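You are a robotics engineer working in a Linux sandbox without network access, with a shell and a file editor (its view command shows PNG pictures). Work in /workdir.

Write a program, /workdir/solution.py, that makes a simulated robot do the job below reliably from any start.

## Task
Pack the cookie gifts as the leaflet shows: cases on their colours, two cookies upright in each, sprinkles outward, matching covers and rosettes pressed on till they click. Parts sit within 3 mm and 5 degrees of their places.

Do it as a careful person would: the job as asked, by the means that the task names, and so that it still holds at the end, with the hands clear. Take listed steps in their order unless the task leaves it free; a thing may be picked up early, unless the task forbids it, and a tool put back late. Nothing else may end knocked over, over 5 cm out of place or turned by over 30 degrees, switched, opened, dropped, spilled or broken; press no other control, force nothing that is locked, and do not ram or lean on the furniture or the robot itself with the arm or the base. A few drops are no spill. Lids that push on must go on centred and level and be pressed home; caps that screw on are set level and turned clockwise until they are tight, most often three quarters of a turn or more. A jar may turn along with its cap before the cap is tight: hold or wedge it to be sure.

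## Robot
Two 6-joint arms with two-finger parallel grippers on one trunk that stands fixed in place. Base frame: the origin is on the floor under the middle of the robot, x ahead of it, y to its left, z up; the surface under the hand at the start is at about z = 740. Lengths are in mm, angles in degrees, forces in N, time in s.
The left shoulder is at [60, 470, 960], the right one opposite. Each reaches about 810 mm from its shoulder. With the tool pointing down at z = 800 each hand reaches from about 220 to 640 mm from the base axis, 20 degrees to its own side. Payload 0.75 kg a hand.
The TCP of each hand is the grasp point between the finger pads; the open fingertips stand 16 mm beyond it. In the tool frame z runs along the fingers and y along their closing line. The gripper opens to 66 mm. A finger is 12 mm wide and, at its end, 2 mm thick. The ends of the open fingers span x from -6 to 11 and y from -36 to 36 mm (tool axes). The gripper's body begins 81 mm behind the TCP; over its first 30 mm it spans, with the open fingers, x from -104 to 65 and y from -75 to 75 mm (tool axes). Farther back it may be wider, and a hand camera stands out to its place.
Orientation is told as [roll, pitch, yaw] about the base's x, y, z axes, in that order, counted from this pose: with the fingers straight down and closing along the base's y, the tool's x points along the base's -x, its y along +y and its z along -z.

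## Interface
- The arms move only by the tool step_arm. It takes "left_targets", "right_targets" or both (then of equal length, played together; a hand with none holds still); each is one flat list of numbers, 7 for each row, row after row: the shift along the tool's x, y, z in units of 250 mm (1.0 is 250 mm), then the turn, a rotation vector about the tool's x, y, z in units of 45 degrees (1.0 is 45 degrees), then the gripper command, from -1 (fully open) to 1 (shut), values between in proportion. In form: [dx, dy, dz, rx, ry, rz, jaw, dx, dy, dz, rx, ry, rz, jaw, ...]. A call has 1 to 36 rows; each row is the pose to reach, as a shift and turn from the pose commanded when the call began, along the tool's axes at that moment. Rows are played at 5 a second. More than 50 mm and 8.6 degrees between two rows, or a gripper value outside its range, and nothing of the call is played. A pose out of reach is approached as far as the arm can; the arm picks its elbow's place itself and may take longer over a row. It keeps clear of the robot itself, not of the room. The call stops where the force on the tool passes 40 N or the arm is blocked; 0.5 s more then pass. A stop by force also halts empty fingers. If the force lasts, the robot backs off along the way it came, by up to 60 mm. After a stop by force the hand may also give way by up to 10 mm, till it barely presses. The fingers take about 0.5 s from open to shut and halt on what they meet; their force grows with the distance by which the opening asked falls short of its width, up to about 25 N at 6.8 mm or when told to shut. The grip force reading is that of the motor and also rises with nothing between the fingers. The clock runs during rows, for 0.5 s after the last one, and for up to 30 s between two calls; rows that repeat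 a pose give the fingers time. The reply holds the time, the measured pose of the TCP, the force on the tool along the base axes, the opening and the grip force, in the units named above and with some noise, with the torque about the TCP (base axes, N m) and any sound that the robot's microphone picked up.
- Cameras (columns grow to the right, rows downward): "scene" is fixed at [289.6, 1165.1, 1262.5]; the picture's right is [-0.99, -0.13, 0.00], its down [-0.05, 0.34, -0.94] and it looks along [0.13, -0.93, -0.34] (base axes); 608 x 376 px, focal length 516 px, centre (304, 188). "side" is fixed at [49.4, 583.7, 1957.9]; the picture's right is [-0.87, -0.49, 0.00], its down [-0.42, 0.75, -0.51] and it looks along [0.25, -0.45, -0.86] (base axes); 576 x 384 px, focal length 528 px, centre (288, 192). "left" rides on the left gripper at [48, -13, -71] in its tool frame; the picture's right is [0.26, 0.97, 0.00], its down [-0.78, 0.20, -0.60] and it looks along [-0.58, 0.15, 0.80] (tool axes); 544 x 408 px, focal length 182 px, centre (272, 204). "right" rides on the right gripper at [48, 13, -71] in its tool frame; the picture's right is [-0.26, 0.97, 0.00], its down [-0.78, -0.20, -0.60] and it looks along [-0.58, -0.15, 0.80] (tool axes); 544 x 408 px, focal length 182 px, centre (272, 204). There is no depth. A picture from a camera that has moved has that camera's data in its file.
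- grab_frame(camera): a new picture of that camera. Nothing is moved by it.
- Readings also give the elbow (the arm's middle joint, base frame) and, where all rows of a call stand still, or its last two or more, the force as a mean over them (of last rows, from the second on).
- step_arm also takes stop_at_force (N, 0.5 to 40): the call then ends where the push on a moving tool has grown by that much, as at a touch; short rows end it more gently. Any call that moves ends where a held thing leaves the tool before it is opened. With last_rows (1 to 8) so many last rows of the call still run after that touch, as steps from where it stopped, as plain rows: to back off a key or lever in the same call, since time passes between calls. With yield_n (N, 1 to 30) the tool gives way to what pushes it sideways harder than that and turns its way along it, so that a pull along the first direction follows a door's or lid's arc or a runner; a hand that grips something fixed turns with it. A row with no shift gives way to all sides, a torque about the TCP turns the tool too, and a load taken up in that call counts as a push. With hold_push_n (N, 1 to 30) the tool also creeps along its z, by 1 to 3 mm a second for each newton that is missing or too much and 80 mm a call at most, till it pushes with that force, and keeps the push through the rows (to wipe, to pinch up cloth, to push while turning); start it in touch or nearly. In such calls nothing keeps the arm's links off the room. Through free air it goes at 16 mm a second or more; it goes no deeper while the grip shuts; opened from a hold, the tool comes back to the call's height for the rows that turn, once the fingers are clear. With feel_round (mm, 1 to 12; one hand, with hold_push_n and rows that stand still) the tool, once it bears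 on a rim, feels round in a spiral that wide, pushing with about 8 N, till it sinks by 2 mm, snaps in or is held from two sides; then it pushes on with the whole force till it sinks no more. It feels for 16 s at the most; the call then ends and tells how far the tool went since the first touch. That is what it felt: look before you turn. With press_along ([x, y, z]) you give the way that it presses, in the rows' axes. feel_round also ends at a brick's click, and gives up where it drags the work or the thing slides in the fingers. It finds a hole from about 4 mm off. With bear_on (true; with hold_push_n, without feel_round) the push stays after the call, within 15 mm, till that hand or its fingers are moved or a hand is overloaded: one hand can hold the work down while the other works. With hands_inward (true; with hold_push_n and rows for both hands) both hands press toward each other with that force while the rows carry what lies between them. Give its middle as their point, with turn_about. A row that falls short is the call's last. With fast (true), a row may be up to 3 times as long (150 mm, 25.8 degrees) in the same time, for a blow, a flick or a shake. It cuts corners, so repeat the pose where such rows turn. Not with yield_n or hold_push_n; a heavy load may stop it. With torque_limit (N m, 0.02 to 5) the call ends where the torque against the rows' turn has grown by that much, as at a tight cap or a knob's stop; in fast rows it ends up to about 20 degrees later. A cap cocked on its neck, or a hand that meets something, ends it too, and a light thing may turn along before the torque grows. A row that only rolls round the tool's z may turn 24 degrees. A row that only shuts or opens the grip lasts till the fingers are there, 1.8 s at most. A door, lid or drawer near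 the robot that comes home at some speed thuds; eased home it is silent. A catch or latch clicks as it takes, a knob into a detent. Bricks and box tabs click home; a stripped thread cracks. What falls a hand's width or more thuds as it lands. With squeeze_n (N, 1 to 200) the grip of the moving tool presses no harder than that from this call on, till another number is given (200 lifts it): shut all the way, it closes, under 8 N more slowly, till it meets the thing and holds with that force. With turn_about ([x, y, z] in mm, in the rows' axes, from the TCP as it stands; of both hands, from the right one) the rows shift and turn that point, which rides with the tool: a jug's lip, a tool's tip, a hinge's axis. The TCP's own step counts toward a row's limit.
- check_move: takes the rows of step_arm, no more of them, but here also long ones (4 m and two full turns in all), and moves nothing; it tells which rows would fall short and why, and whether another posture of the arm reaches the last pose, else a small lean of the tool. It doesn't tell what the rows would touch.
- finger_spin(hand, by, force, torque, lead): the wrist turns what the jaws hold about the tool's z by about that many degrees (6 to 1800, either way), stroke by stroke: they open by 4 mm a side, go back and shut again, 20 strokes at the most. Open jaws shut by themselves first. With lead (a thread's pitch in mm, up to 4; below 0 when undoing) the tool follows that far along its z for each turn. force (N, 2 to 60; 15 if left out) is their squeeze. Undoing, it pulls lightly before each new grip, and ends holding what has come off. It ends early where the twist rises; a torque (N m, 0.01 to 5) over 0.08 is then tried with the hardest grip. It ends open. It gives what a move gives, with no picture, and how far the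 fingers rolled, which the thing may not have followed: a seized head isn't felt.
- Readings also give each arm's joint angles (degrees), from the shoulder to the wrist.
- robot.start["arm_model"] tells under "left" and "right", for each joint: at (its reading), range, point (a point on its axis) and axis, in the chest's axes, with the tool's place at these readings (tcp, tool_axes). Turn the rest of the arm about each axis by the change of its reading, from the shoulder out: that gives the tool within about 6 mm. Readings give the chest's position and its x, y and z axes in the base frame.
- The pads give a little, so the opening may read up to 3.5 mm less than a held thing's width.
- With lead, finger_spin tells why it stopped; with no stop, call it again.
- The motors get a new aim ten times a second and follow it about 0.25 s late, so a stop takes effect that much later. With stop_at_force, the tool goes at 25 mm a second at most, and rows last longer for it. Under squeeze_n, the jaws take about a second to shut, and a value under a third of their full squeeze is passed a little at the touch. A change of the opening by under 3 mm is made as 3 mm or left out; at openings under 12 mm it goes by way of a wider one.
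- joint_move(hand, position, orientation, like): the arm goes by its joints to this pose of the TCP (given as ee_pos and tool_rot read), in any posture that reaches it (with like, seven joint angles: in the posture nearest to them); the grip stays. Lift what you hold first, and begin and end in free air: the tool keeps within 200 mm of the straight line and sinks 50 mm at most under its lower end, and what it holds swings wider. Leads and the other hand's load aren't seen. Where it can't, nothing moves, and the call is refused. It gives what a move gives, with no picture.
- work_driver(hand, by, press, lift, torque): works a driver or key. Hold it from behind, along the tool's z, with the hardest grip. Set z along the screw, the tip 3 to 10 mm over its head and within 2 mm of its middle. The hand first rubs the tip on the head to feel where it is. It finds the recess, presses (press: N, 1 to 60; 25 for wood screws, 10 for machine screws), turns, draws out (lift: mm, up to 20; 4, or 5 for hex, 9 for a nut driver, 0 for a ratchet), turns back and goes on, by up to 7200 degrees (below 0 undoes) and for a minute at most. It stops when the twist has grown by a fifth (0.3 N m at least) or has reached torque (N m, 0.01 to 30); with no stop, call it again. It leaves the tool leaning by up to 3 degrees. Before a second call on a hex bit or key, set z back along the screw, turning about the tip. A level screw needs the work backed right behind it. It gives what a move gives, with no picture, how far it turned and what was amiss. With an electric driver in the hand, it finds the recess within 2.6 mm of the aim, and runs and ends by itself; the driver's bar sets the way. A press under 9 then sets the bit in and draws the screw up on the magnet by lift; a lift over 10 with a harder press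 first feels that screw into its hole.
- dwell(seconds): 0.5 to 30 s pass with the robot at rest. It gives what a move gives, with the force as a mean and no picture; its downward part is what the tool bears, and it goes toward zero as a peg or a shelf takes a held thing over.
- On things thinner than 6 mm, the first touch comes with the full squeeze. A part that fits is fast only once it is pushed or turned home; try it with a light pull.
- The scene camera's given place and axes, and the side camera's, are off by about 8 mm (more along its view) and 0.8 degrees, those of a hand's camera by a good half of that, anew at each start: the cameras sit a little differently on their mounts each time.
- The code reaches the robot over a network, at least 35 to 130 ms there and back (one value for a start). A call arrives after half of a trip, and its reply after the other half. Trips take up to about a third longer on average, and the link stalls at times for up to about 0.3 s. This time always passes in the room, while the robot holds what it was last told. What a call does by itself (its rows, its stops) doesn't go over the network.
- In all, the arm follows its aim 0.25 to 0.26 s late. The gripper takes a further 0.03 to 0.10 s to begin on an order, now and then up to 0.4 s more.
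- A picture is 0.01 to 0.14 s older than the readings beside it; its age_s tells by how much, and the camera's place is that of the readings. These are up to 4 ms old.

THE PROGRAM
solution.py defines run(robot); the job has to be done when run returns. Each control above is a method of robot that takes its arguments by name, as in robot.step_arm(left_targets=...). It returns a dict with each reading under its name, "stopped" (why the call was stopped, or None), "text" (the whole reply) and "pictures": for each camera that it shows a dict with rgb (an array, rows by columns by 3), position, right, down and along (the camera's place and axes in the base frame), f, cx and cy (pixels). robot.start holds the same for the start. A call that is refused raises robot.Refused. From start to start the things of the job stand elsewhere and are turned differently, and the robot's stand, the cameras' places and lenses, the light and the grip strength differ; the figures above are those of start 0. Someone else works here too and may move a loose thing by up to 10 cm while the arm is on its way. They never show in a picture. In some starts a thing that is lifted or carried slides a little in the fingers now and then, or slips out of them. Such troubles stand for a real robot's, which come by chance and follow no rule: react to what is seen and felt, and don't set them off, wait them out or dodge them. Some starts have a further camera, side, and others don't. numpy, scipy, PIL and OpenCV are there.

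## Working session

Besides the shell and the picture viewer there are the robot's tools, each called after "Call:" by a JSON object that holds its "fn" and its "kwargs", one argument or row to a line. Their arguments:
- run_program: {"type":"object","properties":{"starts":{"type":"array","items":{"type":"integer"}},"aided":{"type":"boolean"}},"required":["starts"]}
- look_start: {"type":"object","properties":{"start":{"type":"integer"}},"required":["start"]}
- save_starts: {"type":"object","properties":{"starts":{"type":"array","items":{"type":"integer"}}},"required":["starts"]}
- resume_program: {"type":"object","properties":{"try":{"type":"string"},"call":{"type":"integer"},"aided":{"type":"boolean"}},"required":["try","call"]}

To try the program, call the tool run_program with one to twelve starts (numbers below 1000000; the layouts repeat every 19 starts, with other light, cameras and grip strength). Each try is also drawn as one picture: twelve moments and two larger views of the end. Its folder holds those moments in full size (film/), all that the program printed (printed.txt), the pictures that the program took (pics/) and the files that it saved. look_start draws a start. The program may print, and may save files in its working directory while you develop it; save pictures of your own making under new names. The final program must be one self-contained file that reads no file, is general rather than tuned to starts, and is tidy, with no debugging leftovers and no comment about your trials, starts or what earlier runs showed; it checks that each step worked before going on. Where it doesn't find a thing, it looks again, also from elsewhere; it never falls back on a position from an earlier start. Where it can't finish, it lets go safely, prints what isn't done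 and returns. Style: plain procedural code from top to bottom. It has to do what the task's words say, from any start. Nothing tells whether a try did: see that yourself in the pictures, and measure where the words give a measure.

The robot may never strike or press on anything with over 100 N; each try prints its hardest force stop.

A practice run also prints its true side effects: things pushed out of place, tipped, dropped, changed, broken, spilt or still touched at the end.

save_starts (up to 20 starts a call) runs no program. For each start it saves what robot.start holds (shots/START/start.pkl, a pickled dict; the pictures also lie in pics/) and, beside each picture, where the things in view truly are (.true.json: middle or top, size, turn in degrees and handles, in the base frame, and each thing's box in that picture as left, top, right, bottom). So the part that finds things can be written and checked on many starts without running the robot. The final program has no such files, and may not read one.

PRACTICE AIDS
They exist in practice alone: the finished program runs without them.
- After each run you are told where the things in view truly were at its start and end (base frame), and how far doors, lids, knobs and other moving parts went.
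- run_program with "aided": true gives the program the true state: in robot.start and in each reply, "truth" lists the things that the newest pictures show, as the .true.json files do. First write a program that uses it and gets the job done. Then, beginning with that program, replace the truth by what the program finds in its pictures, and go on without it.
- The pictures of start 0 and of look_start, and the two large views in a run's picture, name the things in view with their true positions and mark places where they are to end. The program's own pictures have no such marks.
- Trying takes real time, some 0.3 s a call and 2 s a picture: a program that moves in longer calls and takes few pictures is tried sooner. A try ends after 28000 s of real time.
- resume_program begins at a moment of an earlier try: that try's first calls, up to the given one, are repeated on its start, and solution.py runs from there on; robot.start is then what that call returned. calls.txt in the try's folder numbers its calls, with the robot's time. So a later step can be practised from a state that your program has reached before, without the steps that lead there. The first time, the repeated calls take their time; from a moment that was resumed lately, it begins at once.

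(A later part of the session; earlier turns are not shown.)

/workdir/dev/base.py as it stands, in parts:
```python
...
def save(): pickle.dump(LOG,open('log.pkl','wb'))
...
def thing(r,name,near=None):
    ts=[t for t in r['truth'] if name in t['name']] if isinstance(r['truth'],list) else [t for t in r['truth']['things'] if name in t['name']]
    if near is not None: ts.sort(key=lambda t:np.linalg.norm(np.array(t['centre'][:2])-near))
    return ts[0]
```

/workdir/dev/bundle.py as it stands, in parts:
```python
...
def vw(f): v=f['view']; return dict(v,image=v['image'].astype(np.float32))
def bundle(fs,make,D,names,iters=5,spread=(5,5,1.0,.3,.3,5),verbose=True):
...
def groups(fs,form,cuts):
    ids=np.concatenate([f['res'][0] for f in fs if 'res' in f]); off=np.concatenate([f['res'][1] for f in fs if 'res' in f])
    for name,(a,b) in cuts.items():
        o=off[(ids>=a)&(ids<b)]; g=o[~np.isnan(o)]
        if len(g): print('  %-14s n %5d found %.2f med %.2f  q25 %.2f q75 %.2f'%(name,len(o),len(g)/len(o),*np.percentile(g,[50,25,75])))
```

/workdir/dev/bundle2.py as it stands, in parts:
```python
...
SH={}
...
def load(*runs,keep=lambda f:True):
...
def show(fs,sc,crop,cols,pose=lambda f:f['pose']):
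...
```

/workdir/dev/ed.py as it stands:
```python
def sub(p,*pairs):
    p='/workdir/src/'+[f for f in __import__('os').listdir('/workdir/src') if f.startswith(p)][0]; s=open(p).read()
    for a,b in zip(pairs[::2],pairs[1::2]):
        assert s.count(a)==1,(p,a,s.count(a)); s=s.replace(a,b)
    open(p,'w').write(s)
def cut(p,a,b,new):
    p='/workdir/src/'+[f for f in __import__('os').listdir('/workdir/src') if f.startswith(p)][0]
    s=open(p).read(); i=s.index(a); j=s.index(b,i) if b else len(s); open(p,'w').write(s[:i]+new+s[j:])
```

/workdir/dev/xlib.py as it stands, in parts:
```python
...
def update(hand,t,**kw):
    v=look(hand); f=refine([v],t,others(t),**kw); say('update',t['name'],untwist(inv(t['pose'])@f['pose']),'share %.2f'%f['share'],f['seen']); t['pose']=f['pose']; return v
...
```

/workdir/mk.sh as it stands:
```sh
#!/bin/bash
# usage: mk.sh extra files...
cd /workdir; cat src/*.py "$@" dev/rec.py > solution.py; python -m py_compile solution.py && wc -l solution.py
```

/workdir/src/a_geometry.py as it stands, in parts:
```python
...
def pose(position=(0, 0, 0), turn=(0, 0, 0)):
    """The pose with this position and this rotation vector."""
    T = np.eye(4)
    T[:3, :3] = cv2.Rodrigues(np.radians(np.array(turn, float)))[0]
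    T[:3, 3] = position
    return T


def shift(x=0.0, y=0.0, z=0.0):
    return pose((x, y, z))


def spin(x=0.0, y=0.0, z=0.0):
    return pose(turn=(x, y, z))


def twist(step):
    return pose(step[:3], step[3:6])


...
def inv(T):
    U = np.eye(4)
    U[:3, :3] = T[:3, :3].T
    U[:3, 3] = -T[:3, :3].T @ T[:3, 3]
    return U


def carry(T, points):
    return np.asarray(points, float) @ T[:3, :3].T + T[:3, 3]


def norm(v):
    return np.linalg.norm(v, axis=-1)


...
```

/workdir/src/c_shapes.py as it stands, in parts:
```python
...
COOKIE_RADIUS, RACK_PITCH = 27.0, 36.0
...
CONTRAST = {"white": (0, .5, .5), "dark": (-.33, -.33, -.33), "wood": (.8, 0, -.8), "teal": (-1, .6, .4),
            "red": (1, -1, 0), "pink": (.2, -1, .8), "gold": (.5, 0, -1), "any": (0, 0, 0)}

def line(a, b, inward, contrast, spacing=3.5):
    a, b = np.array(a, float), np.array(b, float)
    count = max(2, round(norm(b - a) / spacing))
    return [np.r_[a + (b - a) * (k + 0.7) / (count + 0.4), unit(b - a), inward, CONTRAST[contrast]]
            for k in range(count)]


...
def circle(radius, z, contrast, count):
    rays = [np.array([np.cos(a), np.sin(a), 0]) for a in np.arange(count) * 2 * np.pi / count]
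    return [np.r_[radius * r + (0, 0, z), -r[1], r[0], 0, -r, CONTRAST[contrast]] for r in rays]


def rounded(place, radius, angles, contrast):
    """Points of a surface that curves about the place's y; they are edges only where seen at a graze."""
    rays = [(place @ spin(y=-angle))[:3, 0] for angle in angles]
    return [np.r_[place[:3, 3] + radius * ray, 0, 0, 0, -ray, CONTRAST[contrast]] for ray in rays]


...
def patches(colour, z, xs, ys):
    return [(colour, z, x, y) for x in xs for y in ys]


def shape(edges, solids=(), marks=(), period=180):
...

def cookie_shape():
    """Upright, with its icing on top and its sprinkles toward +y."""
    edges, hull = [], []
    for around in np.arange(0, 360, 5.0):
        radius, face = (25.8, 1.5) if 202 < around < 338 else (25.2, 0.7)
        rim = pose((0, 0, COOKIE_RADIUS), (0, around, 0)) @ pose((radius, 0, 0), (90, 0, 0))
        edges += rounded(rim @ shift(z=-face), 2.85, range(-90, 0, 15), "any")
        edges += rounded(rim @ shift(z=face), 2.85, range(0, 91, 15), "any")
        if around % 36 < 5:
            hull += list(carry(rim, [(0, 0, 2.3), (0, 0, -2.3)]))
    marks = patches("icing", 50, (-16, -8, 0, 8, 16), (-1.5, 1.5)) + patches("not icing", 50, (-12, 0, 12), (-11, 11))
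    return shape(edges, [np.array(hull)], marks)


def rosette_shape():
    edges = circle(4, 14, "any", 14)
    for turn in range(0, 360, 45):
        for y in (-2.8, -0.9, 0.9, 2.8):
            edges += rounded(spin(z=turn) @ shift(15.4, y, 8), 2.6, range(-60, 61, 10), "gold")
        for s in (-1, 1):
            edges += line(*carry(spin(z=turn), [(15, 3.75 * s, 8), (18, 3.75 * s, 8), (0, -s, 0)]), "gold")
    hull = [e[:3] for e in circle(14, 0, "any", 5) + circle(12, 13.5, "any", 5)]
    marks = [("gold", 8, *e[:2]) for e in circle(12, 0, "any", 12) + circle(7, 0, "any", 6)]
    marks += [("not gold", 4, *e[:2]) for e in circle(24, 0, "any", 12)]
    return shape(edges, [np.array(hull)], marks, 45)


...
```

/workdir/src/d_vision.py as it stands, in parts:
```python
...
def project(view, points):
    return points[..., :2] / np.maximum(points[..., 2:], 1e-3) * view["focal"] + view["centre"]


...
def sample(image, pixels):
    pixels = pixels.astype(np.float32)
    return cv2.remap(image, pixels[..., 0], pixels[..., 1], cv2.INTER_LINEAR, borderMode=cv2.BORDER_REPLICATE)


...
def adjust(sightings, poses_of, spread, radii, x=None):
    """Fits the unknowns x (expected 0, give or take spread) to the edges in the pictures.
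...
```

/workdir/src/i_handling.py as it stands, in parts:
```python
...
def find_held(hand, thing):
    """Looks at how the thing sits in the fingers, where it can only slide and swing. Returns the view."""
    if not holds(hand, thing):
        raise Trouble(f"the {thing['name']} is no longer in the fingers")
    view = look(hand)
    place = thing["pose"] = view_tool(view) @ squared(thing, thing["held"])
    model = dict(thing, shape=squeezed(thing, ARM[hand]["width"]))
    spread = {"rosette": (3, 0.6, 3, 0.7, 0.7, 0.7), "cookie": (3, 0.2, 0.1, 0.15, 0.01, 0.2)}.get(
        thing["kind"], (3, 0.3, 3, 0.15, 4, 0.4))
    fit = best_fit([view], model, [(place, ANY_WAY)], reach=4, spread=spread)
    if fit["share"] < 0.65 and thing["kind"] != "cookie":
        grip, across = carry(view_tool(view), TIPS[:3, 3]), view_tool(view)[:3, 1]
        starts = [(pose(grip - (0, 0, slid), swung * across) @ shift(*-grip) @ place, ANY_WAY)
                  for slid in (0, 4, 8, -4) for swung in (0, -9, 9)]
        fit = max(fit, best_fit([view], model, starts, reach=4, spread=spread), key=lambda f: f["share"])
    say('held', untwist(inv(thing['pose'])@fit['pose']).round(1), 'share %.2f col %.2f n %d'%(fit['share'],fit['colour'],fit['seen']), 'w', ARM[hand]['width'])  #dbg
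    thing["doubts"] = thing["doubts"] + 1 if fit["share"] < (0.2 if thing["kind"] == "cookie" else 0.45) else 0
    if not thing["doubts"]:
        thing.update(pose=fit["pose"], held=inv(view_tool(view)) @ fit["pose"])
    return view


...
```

View /workdir/tmp/a.png

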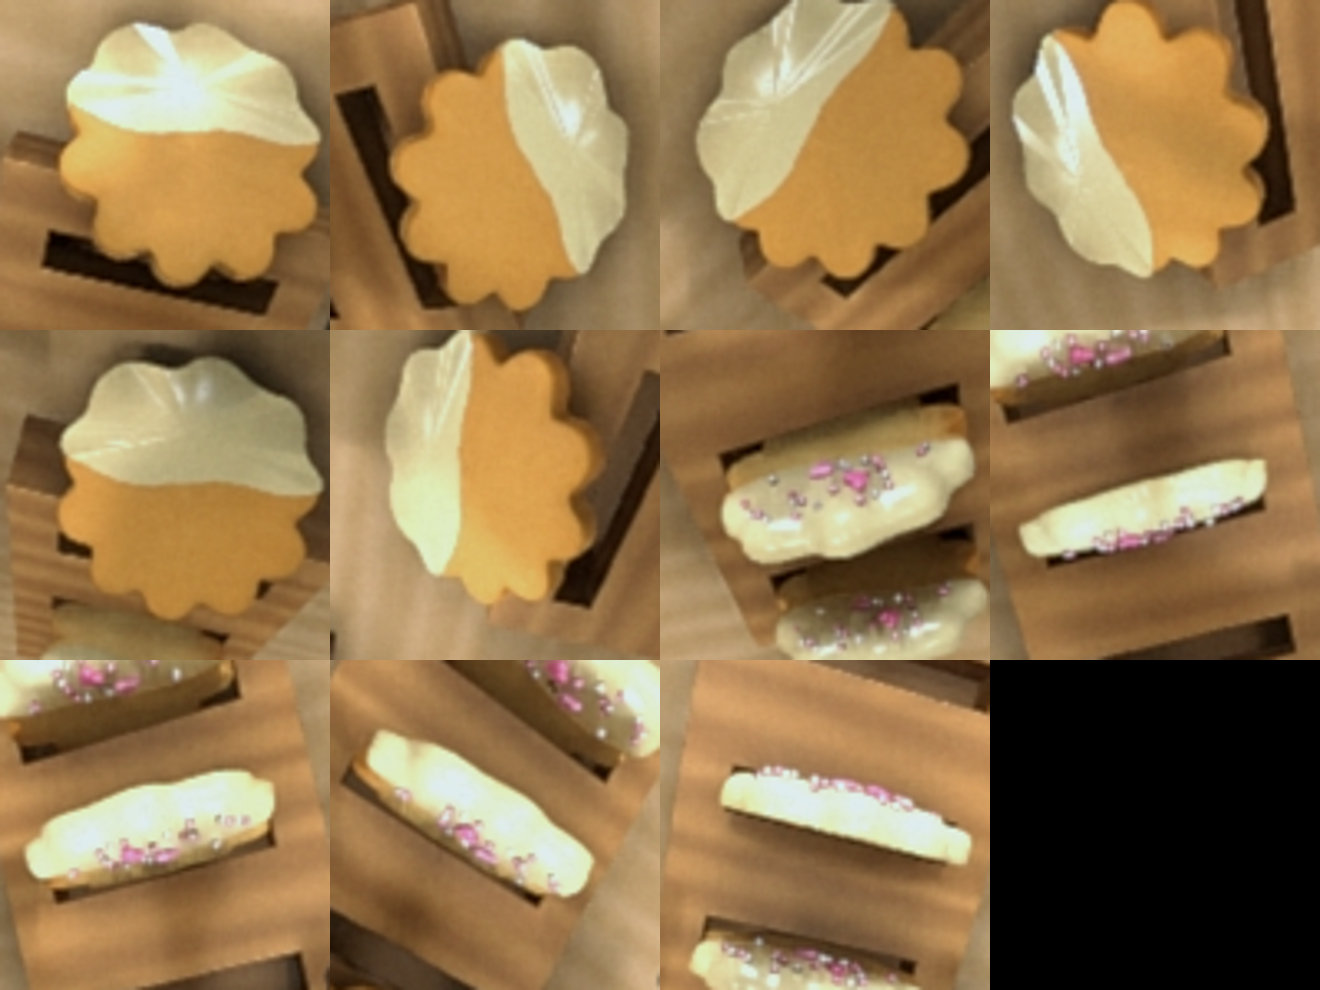

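```bash
cd /workdir && cat > tmp/k2.py <<'E'
exec(open('/workdir/dev/bundle2.py').read())
fs=load('024_start24')[:6]; o=[]
P=np.eye(4); P[:3,3]=(431,209,766); u=np.array([-.777,0,-.629]); n=np.array([.629,0,-.777]); P[:3,:3]=np.c_[np.cross(n,u),n,u]
g=np.arange(-36,36,.16); X,Z=np.meshgrid(g,-g)
for f in fs:
    v=vw(f); pts=carry(inv(v['camera'])@P,np.stack([X,X*0-4,Z],-1)); im=np.clip(sample(v['image'],project(v,pts)),0,255).astype(np.uint8)
    for t in range(-30,31,10):
        k=int((t+36)/.16); im[k,::6]=255,0,0; im[::6,k]=255,0,0
    o.append(im)
Image.fromarray(np.vstack([np.hstack(o[:3]),np.hstack(o[3:])])).save('/workdir/tmp/a.png')
E
python tmp/k2.py
```

```text
(no output)
```

View /workdir/tmp/a.png

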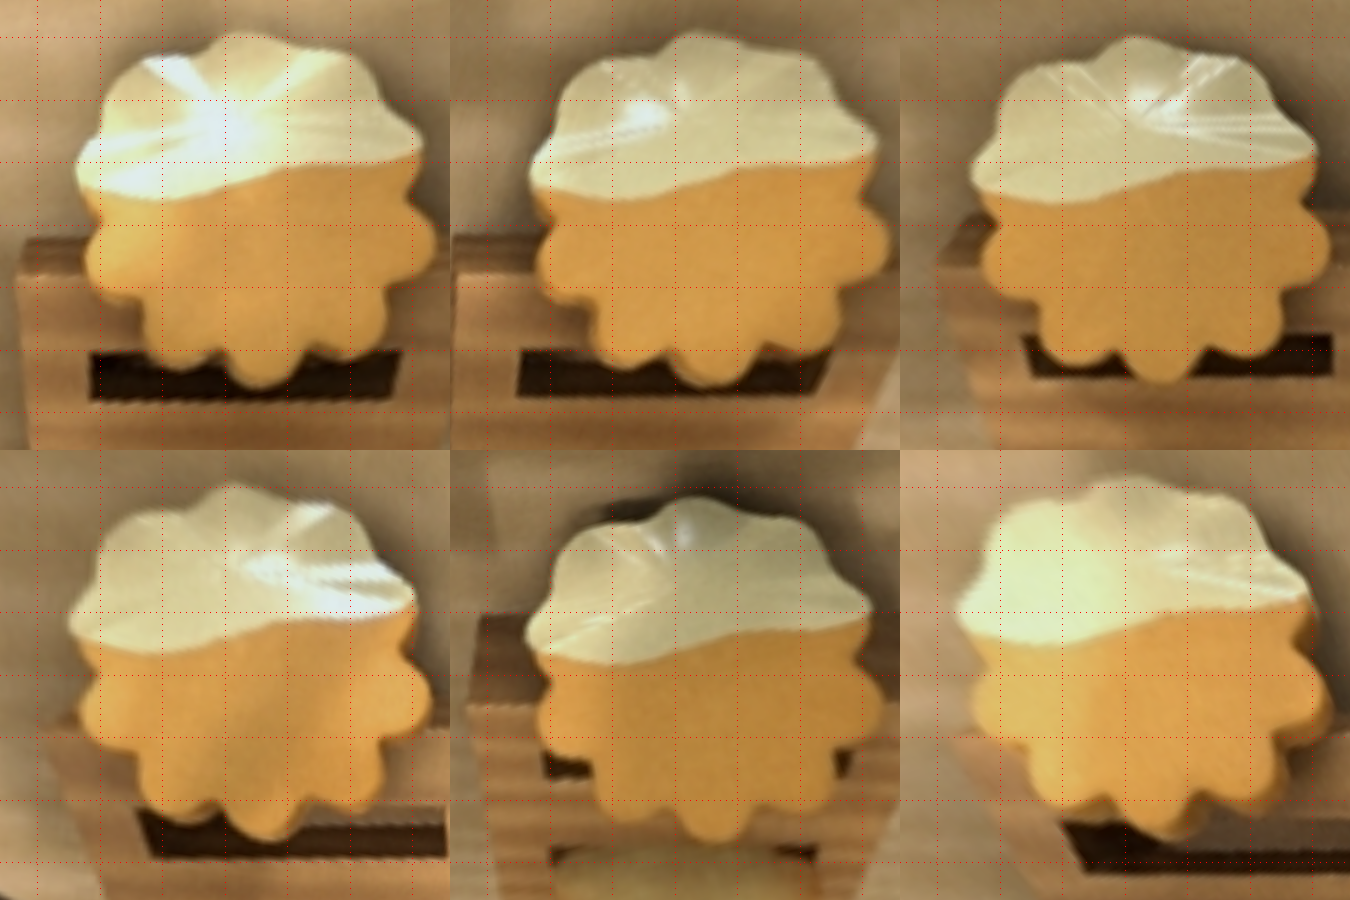

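```bash
cd /workdir && cat > tmp/k3.py <<'E'
exec(open('/workdir/dev/bundle2.py').read())
CONTRAST['icing']=(-.4,.4,.7)
def make(D,key=None):
    centre=shift(z=COOKIE_RADIUS); edges=[]; G={}
    def grp(n,e): G[n]=(len(edges),len(edges)+len(e)); edges.extend(e)
    lobes=[centre@spin(y=a)@shift(D['lc']) for a in range(18,163,36)]
    grp('lobe graze',[e for L in lobes for y in (-2.5,-.8,.8,2.5) for e in rounded(L@shift(y=y),D['lr'],range(-70,71,10),'any')])
    for y in (-D['h'],D['h']):
        grp('lobe face %d'%np.sign(y),[np.r_[carry(T,(D['lr'],y,0)),T[:3,2],-T[:3,0],0,0,0] for L in lobes for T in [L@spin(y=a) for a in range(-75,76,25)]])
    e=[]
    for a in np.arange(196,345,4.):
        w=np.radians(10*(a-270)); r=D['ir']+D['ia']*np.cos(w); slope=np.degrees(np.arctan(-10*D['ia']*np.sin(w)/r))
        rim=centre@spin(y=a)@shift(r)@spin(y=-slope)@pose((-D['ic'],0,0),(90,0,0))
        e+=rounded(rim@shift(z=-(D['ip']-D['ic'])),D['ic'],range(-90,0,10),'any')+rounded(rim@shift(z=D['im']-D['ic']),D['ic'],range(0,91,10),'any')
    grp('icing rim',e)
    for y in (-4.3,4.3):
        pts=[(x,y,COOKIE_RADIUS+D['b%d'%k]) for k,x in enumerate((-26,-14,8,26))]
        grp('line %d'%np.sign(y),[p for a,b in zip(pts,pts[1:]) for p in line(a,b,(0,0,1),'icing',2.5)])
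    hull=lambda r,h:np.array([carry(centre@spin(y=a),(r,s*h,0)) for a in range(18,360,36) for s in (-1,1)])
    f=shape(edges,[hull(26,2),hull(22.5,3.6)],cookie_shape()['patches']); f['G']=G; return f
D=dict(lc=22.2,lr=6.2,h=4.,ir=27.4,ia=1.3,ic=2.,ip=4.6,im=4.6,b0=5.5,b1=3.,b2=6.3,b3=7.)
if __name__=='__main__':
    fs=load('024_start24'); form=make(D)
    P=np.eye(4); P[:3,3]=(431,209,766); u=np.array([-.777,0,-.629]); n=np.array([.629,0,-.777]); P[:3,:3]=np.c_[np.cross(n,u),n,u]
    for f in fs:
        v=vw(f); f['solids']=v['fingers'][1]@inv(v['tool'])@v['camera']
        f['pose']=P@shift(4.5,0,2.5)@spin(y=-3.5)@shift(z=-27) if f['n']<16 else f['things']['cookie 5'][0]
        if f['n']>16: f['pose']=min([T for k,(T,b) in f['things'].items() if 'cookie' in k],key=lambda T:norm(T[:2,3]-(495,210)))
        f['spread']=(3,3,3,2,3,2)
        x,_,ft=adjust([(v,form,f['solids'])],lambda x:[inv(v['camera'])@f['pose']@twist(x)],np.array(f['spread'],float),(10,7,5,3,2.5,2.5)); f['pose']=f['pose']@twist(x); print(f['n'],x,ft)
    hs=load('022_start19','022_start20','022_start21','022_start23','022_start29',keep=lambda f:f['kind']=='cookie' and f['held'])
    first={}
    for f in hs:
        v=vw(f); H=first.setdefault((f['run'],f['name']),inv(v['tool'])@f['start']); f['pose']=v['tool']@H; f['spread']=(3,.3,2,.3,2,.3)
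        x,_,ft=adjust([(v,form,f['solids'])],lambda x:[inv(v['camera'])@f['pose']@twist(x)],np.array(f['spread']),(8,5,3,2.5)); f['x']=x
    al=fs*4+hs
    al=[dict(f) for f in al]
    bundle(al,make,D,list(D),iters=6); groups(al,form,form['G'])
    pickle.dump(D,open('/workdir/tmp/cookieD.pkl','wb'))
    SH.update({'cookie %d'%k:make(D) for k in range(1,7)})
    for f in al: f['pose']=f['p0']@twist(f['x']); f['kids']=[]
    show([al[k] for k in (0,1,6,8,44,50,62,90)],3,(200,70,350,250),4)
E
python tmp/k3.py
```

```text
5 [ 0.46 -0.81  0.4   0.22  0.27  0.33] [[135 191]]
7 [ 0.72 -1.06  0.24  0.1   0.84  0.18] [[133 174]]
9 [ 0.1  -0.3  -0.11  0.52  0.42  1.02] [[207 272]]
11 [ 0.06 -0.15 -0.2   0.56 -0.39  1.12] [[115 172]]
13 [ 0.17  0.07 -2.07  0.3   0.26 -0.29] [[ 95 137]]
15 [-0.78 -0.63  0.69  0.59 -0.4   1.17] [[111 163]]
17 [ 0.73 -0.65 -0.23  0.2  -1.74  0.5 ] [[ 76 128]]
20 [-0.35 -1.77 -1.13 -0.76 -0.64 -0.11] [[152 220]]
22 [-0.7  -2.17 -0.02 -0.24  0.03 -0.07] [[ 87 137]]
24 [-1.22 -1.17  2.65 -0.53 -0.72 -0.44] [[ 89 143]]
26 [-0.52 -0.68 -1.55 -0.03 -0.01 -0.13] [[183 246]]
0.428 {'lc': 22.3, 'lr': 6.19, 'h': 4.03, 'ir': 27.41, 'ia': 1.23, 'ic': 1.94, 'ip': 4.57, 'im': 4.61, 'b0': 5.3, 'b1': 2.53, 'b2': 6.11, 'b3': 6.81}
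0.466 {'lc': 22.45, 'lr': 6.16, 'h': 4.11, 'ir': 27.36, 'ia': 1.14, 'ic': 1.82, 'ip': 4.44, 'im': 4.63, 'b0': 4.06, 'b1': 1.21, 'b2': 5.96, 'b3': 6.22}
  lobe graze     n  2346 found 0.93 med -0.00  q25 -0.26 q75 0.27
  lobe face -1   n  2682 found 0.90 med 0.02  q25 -0.30 q75 0.40
  lobe face 1    n  3173 found 0.70 med -0.08  q25 -1.10 q75 0.76
  icing rim      n 10033 found 0.83 med 0.00  q25 -0.37 q75 0.39
  line -1        n  1365 found 0.80 med -0.02  q25 -0.28 q75 0.29
  line 1         n  1226 found 0.83 med 0.02  q25 -0.88 q75 0.87
```

View /workdir/tmp/a.png

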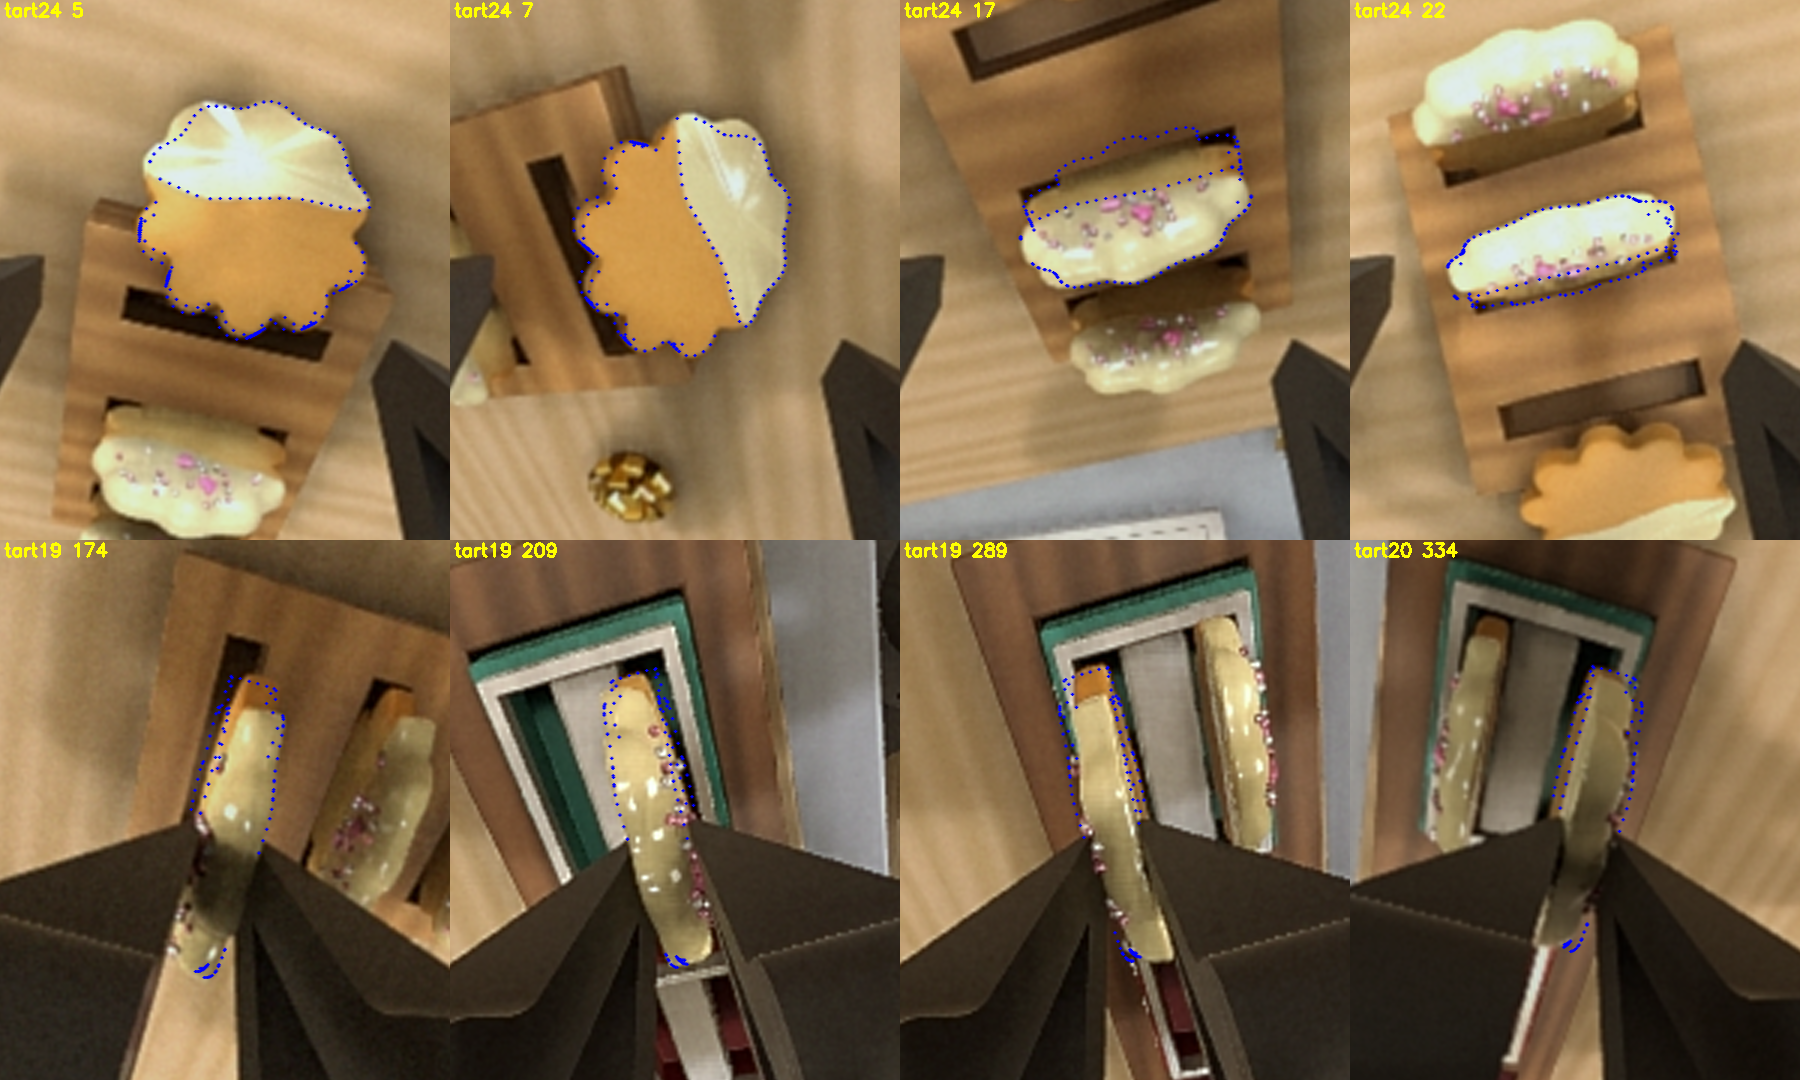

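```bash
cd /workdir && sed -i 's/^D=dict(lc=.*/D=dict(lc=22.3,lr=6.2,h=3.,ir=27.4,ia=1.2,ic=1.2,ip=3.8,im=3.8,b0=5.5,b1=3.,b2=6.3,b3=7.)/; s/for y in (-4.3,4.3)/for y in (-3.5,3.5)/; s/for y in (-2.5,-.8,.8,2.5)/for y in (-2.1,-.7,.7,2.1)/; s/hull(26,2),hull(22.5,3.6)/hull(26,1.8),hull(22.5,2.7)/; s/(0,1,6,8,44,50,62,90)\],3,(200,70,350,250),4/(44,50,62,90)],3,(220,100,330,230),4/' tmp/k3.py && python tmp/k3.py | tail -8
```

```text
0.411 {'lc': 22.46, 'lr': 6.18, 'h': 2.94, 'ir': 27.4, 'ia': 1.13, 'ic': 1.12, 'ip': 3.76, 'im': 3.89, 'b0': 5.16, 'b1': 2.13, 'b2': 6.11, 'b3': 6.8}
0.481 {'lc': 22.77, 'lr': 6.13, 'h': 2.66, 'ir': 27.21, 'ia': 1.05, 'ic': 0.87, 'ip': 3.65, 'im': 4.08, 'b0': 3.81, 'b1': 1.08, 'b2': 5.87, 'b3': 6.12}
  lobe graze     n  2341 found 0.94 med 0.02  q25 -0.22 q75 0.30
  lobe face -1   n  2645 found 0.88 med -0.13  q25 -0.79 q75 0.37
  lobe face 1    n  3244 found 0.90 med 0.21  q25 -0.34 q75 0.88
  icing rim      n 10816 found 0.86 med -0.00  q25 -0.37 q75 0.36
  line -1        n  1376 found 0.78 med -0.16  q25 -0.64 q75 0.15
  line 1         n  1239 found 0.82 med -0.04  q25 -0.88 q75 0.92
```

View /workdir/tmp/a.png

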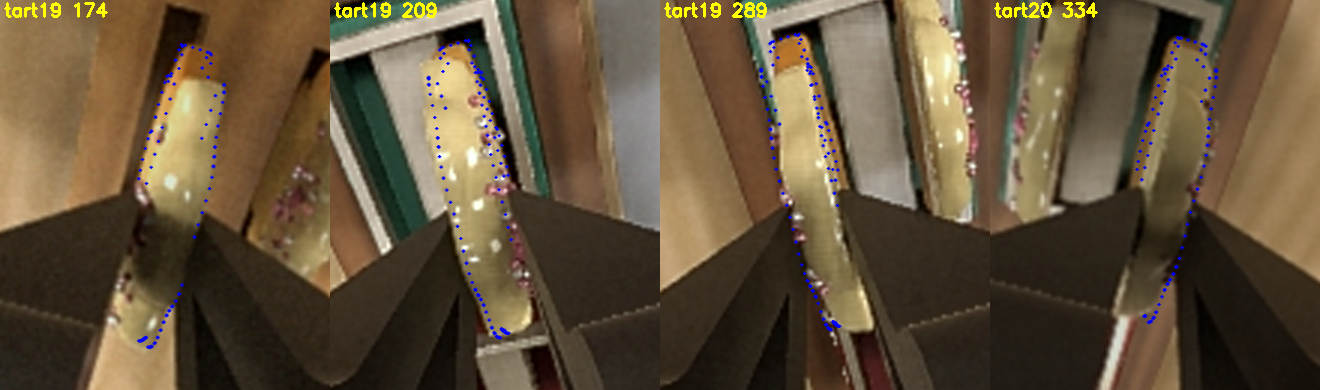

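```bash
cd /workdir && sed -i "s/^D=dict(lc=.*/D=dict(lc=22.5,lr=6.2,h=2.3,hm=3.8,ir=27.4,ia=1.2,ic=1.0,ip=3.,im=4.5,b0=5.5,b1=3.,b2=6.3,b3=7.)/; s/for y in (-D\['h'\],D\['h'\])/for y in (-D['hm'],D['h'])/; s/for y in (-3.5,3.5)/for y in (-4.2,2.7)/; s/for y in (-2.1,-.7,.7,2.1)/for y in (-2.8,-1.4,0,1.4)/; s/hull(26,1.8),hull(22.5,2.7)\]/hull(26,1.8)-(0,.7,0),hull(22.5,2.7)-(0,.7,0)]/" tmp/k3.py && python tmp/k3.py | tail -8
```

```text
0.466 {'lc': 22.6, 'lr': 6.16, 'h': 2.22, 'hm': 3.88, 'ir': 27.36, 'ia': 1.15, 'ic': 0.95, 'ip': 2.95, 'im': 4.5, 'b0': 5.04, 'b1': 2.38, 'b2': 6.09, 'b3': 6.83}
0.522 {'lc': 22.82, 'lr': 6.07, 'h': 2.07, 'hm': 4.03, 'ir': 27.27, 'ia': 1.07, 'ic': 0.81, 'ip': 2.8, 'im': 4.49, 'b0': 3.82, 'b1': 1.23, 'b2': 5.96, 'b3': 6.47}
  lobe graze     n  2373 found 0.93 med 0.01  q25 -0.20 q75 0.29
  lobe face -1   n  2647 found 0.91 med 0.03  q25 -0.32 q75 0.41
  lobe face 1    n  3240 found 0.91 med 0.09  q25 -0.39 q75 0.65
  icing rim      n 10352 found 0.88 med 0.00  q25 -0.34 q75 0.36
  line -1        n  1366 found 0.79 med 0.01  q25 -0.18 q75 0.23
  line 1         n  1291 found 0.79 med -0.40  q25 -1.18 q75 0.44
```

View /workdir/tmp/a.png

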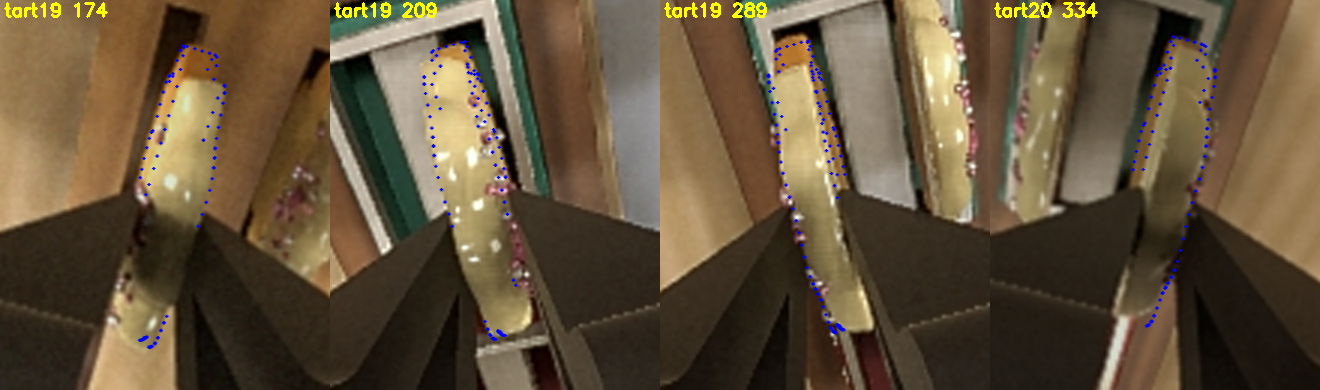

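```bash
cd /workdir && python - <<'E'
exec(open('/workdir/dev/ed.py').read())
cut('c_','def cookie_shape','def rosette_shape','''def cookie_shape():
    """Upright, with five plain lobes below, five iced ones on top and its sprinkles toward +y."""
    middle, edges = shift(0, -1, COOKIE_RADIUS), []
    for lobe in (middle @ spin(y=around) @ shift(22.8) for around in range(18, 163, 36)):
        for y in (-2.1, -0.7, 0.7, 2.1):
            edges += rounded(lobe @ shift(y=y), 6.1, range(-70, 71, 10), "any")
        for rim in (lobe @ spin(y=angle) @ shift(6.1, y) for angle in range(-75, 76, 25) for y in (-3, 3)):
            edges.append(np.r_[rim[:3, 3], rim[:3, 2], -rim[:3, 0], CONTRAST["any"]])
    for around in range(196, 345, 4):
        wave = np.radians(10 * (around - 270))
        rim = middle @ spin(y=around) @ pose((26.5 + 1.1 * np.cos(wave), 0, 0), (0, 22 * np.sin(wave), 0)) @ spin(x=90)
        edges += rounded(rim @ shift(z=-3), 0.8, range(-90, 0, 10), "any")
        edges += rounded(rim @ shift(z=2.7), 0.8, range(0, 91, 10), "any")
    for y in (-3.2, 3.7):
        border = carry(middle, [(-26, y, 3.8), (-14, y, 1.2), (8, y, 6), (26, y, 6.5)])
        edges += [e for a, b in zip(border, border[1:]) for e in line(a, b, (0, 0, 1), "icing", 2.5)]
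    solids = [carry(middle @ spin(x=90), [e[:3] for z in (-half, half) for e in circle(radius, z, "any", 10)])
              for radius, half in ((26, 1.8), (22.5, 2.7))]
    marks = patches("icing", 50, (-16, -8, 0, 8, 16), (-2, 0.5)) + patches("not icing", 50, (-12, 0, 12), (-12, 10))
    return shape(edges, solids, marks)


''')
sub('c_','"gold": (.5, 0, -1), ','"gold": (.5, 0, -1), "icing": (-.4, .4, .7),\n            ')
E
cat > tmp/k4.py <<'E'
exec(open('/workdir/dev/bundle2.py').read())
form=cookie_shape()
hs=load(*sys.argv[1:],keep=lambda f:f['kind']=='cookie' and f['held']); first={}; R={}
LOG={r:pickle.load(open(f'/workdir/runs/{r}/log.pkl','rb'))['log'] for r in sys.argv[1:]}
for f in hs:
    v=vw(f); H=first.setdefault((f['run'],f['name']),inv(v['tool'])@f['start']); P=v['tool']@H@shift(z=27)
    x,C,ft=adjust([(v,form,f['solids'])],lambda x:[inv(v['camera'])@P@twist(x)@shift(z=-27)],np.array((3,.2,2.5,.15,3,.2)),np.geomspace(7,2.5,5))
    c=carry(P@twist(x),(0,0,0)); u=min([u for u in LOG[f['run']][f['n']-1][2]['truth'] if u['name']=='gift cookie'],key=lambda u:norm(u['centre']-c))
    R.setdefault((f['run'],f['name']),[]).append((x[0],x[2],x[4],ft[0,0]/ft[0,1],u['centre'][2]-P[2,3]))
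for k,v in R.items():
    v=np.array(v); print(k[0][-2:],k[1][-1],'x',v[:,0].round(1),'z',v[:,1].round(1),'truez %.1f'%v[:,4].mean(),'roll',v[:,2].round(0),'sh %.2f'%v[:,3].min())
E
python tmp/k4.py 022_start{19,20,23}
```

```text
19 3 x [-1.1 -1.3 -1.5 -2.2] z [-0.5  0.6  0.5  1.1] truez -1.2 roll [-0. -1. -1.  0.] sh 0.64
19 6 x [ 0.8  0.7  0.5 -0.3] z [0.8 2.1 1.4 1.7] truez 1.4 roll [-0. -0. -0. -1.] sh 0.50
19 2 x [-0.6 -1.9 -0.7 -1.7] z [-0.4  0.9  0.1  0.9] truez -1.1 roll [-1.  1. -1.  0.] sh 0.67
19 1 x [-1.4  0.2  0.6  0.5] z [-0.9 -1.6 -1.6 -2.2] truez -2.5 roll [ 1. -1.  0.  1.] sh 0.61
19 4 x [-0.6 -0.9 -0.4 -0.5 -0.4] z [-1.6 -0.3  0.1 -0.   0.3] truez -2.7 roll [-0. -0.  1. -0.  0.] sh 0.69
19 5 x [ 0.1 -1.6 -1.6 -0.8] z [0.5 0.1 0.3 1.1] truez -1.4 roll [ 0.  1. -0. -0.] sh 0.66
20 3 x [ 0.6  0.5  0.3  0.2 -0. ] z [ 0.4  0.9 -0.9 -0.7 -0.9] truez -1.5 roll [-1. -1. -0. -0. -0.] sh 0.33
20 6 x [-0.4 -1.7 -1.8 -2.4] z [-1.1 -0.5 -0.2  0.4] truez -1.9 roll [-1. -1. -0.  0.] sh 0.60
20 2 x [ 0.8 -0.3  0.3  0.4] z [ 0.2 -1.5 -1.4 -2.2] truez -3.6 roll [-0. -0. -0.  1.] sh 0.48
20 1 x [-0.4 -0.4 -0.3 -0.2 -0.4] z [-1.5 -1.9 -1.6 -1.6 -1.6] truez -2.8 roll [1. 0. 1. 0. 0.] sh 0.57
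20 4 x [0.8 1.  0.6 0.7 0.7] z [-1.4 -1.8 -1.1 -1.2 -2. ] truez -2.5 roll [-1. -0. -1. -1. -0.] sh 0.62
20 5 x [-0.6 -1.2 -1.6 -1.9 -1.2] z [-1.3 -0.7 -0.3 -0.2 -0.3] truez -1.7 roll [-0. -1. -1. -1. -1.] sh 0.56
23 3 x [ 0.8 -0.9  0.7 -0.2] z [ 1.1 -0.   1.1  1. ] truez 0.3 roll [-1.  0. -1. -1.] sh 0.41
23 6 x [-0.6 -0.5 -1.5 -1.6 -1.7] z [-0.9 -0.7 -0.5 -0.2  0.8] truez -1.1 roll [-1. -1. -1. -1. -0.] sh 0.48
23 2 x [ 1.   0.1  1.1 -0. ] z [ 0.2 -0.5 -1.  -0.2] truez -1.3 roll [-1. -1. -1. -1.] sh 0.53
23 1 x [-0.1 -0.  -0.3 -0.1] z [-2.  -1.9 -1.9 -1.6] truez -3.2 roll [-0.  0. -0.  0.] sh 0.58
23 4 x [ 0.9 -1.   0.8  0.7] z [-1.6 -1.5 -1.6 -0.6] truez -1.1 roll [ 1.  1. -0. -1.] sh 0.56
23 5 x [-0.8 -1.  -1.  -0.7] z [-0.7 -1.3 -0.4 -0.5] truez -1.5 roll [-0. -0. -0. -1.] sh 0.48
```

```bash
cd /workdir && python - <<'E'
exec(open('/workdir/dev/ed.py').read())
sub('i_','"cookie": (3, 0.2, 0.1, 0.15, 0.01, 0.2)}','"cookie": (3, 0.2, 1.0, 0.15, 0.01, 0.2)}','(0.2 if thing["kind"] == "cookie" else 0.45)','(0.3 if thing["kind"] == "cookie" else 0.45)')
E
./mk.sh
```

```text
1725 solution.py
```

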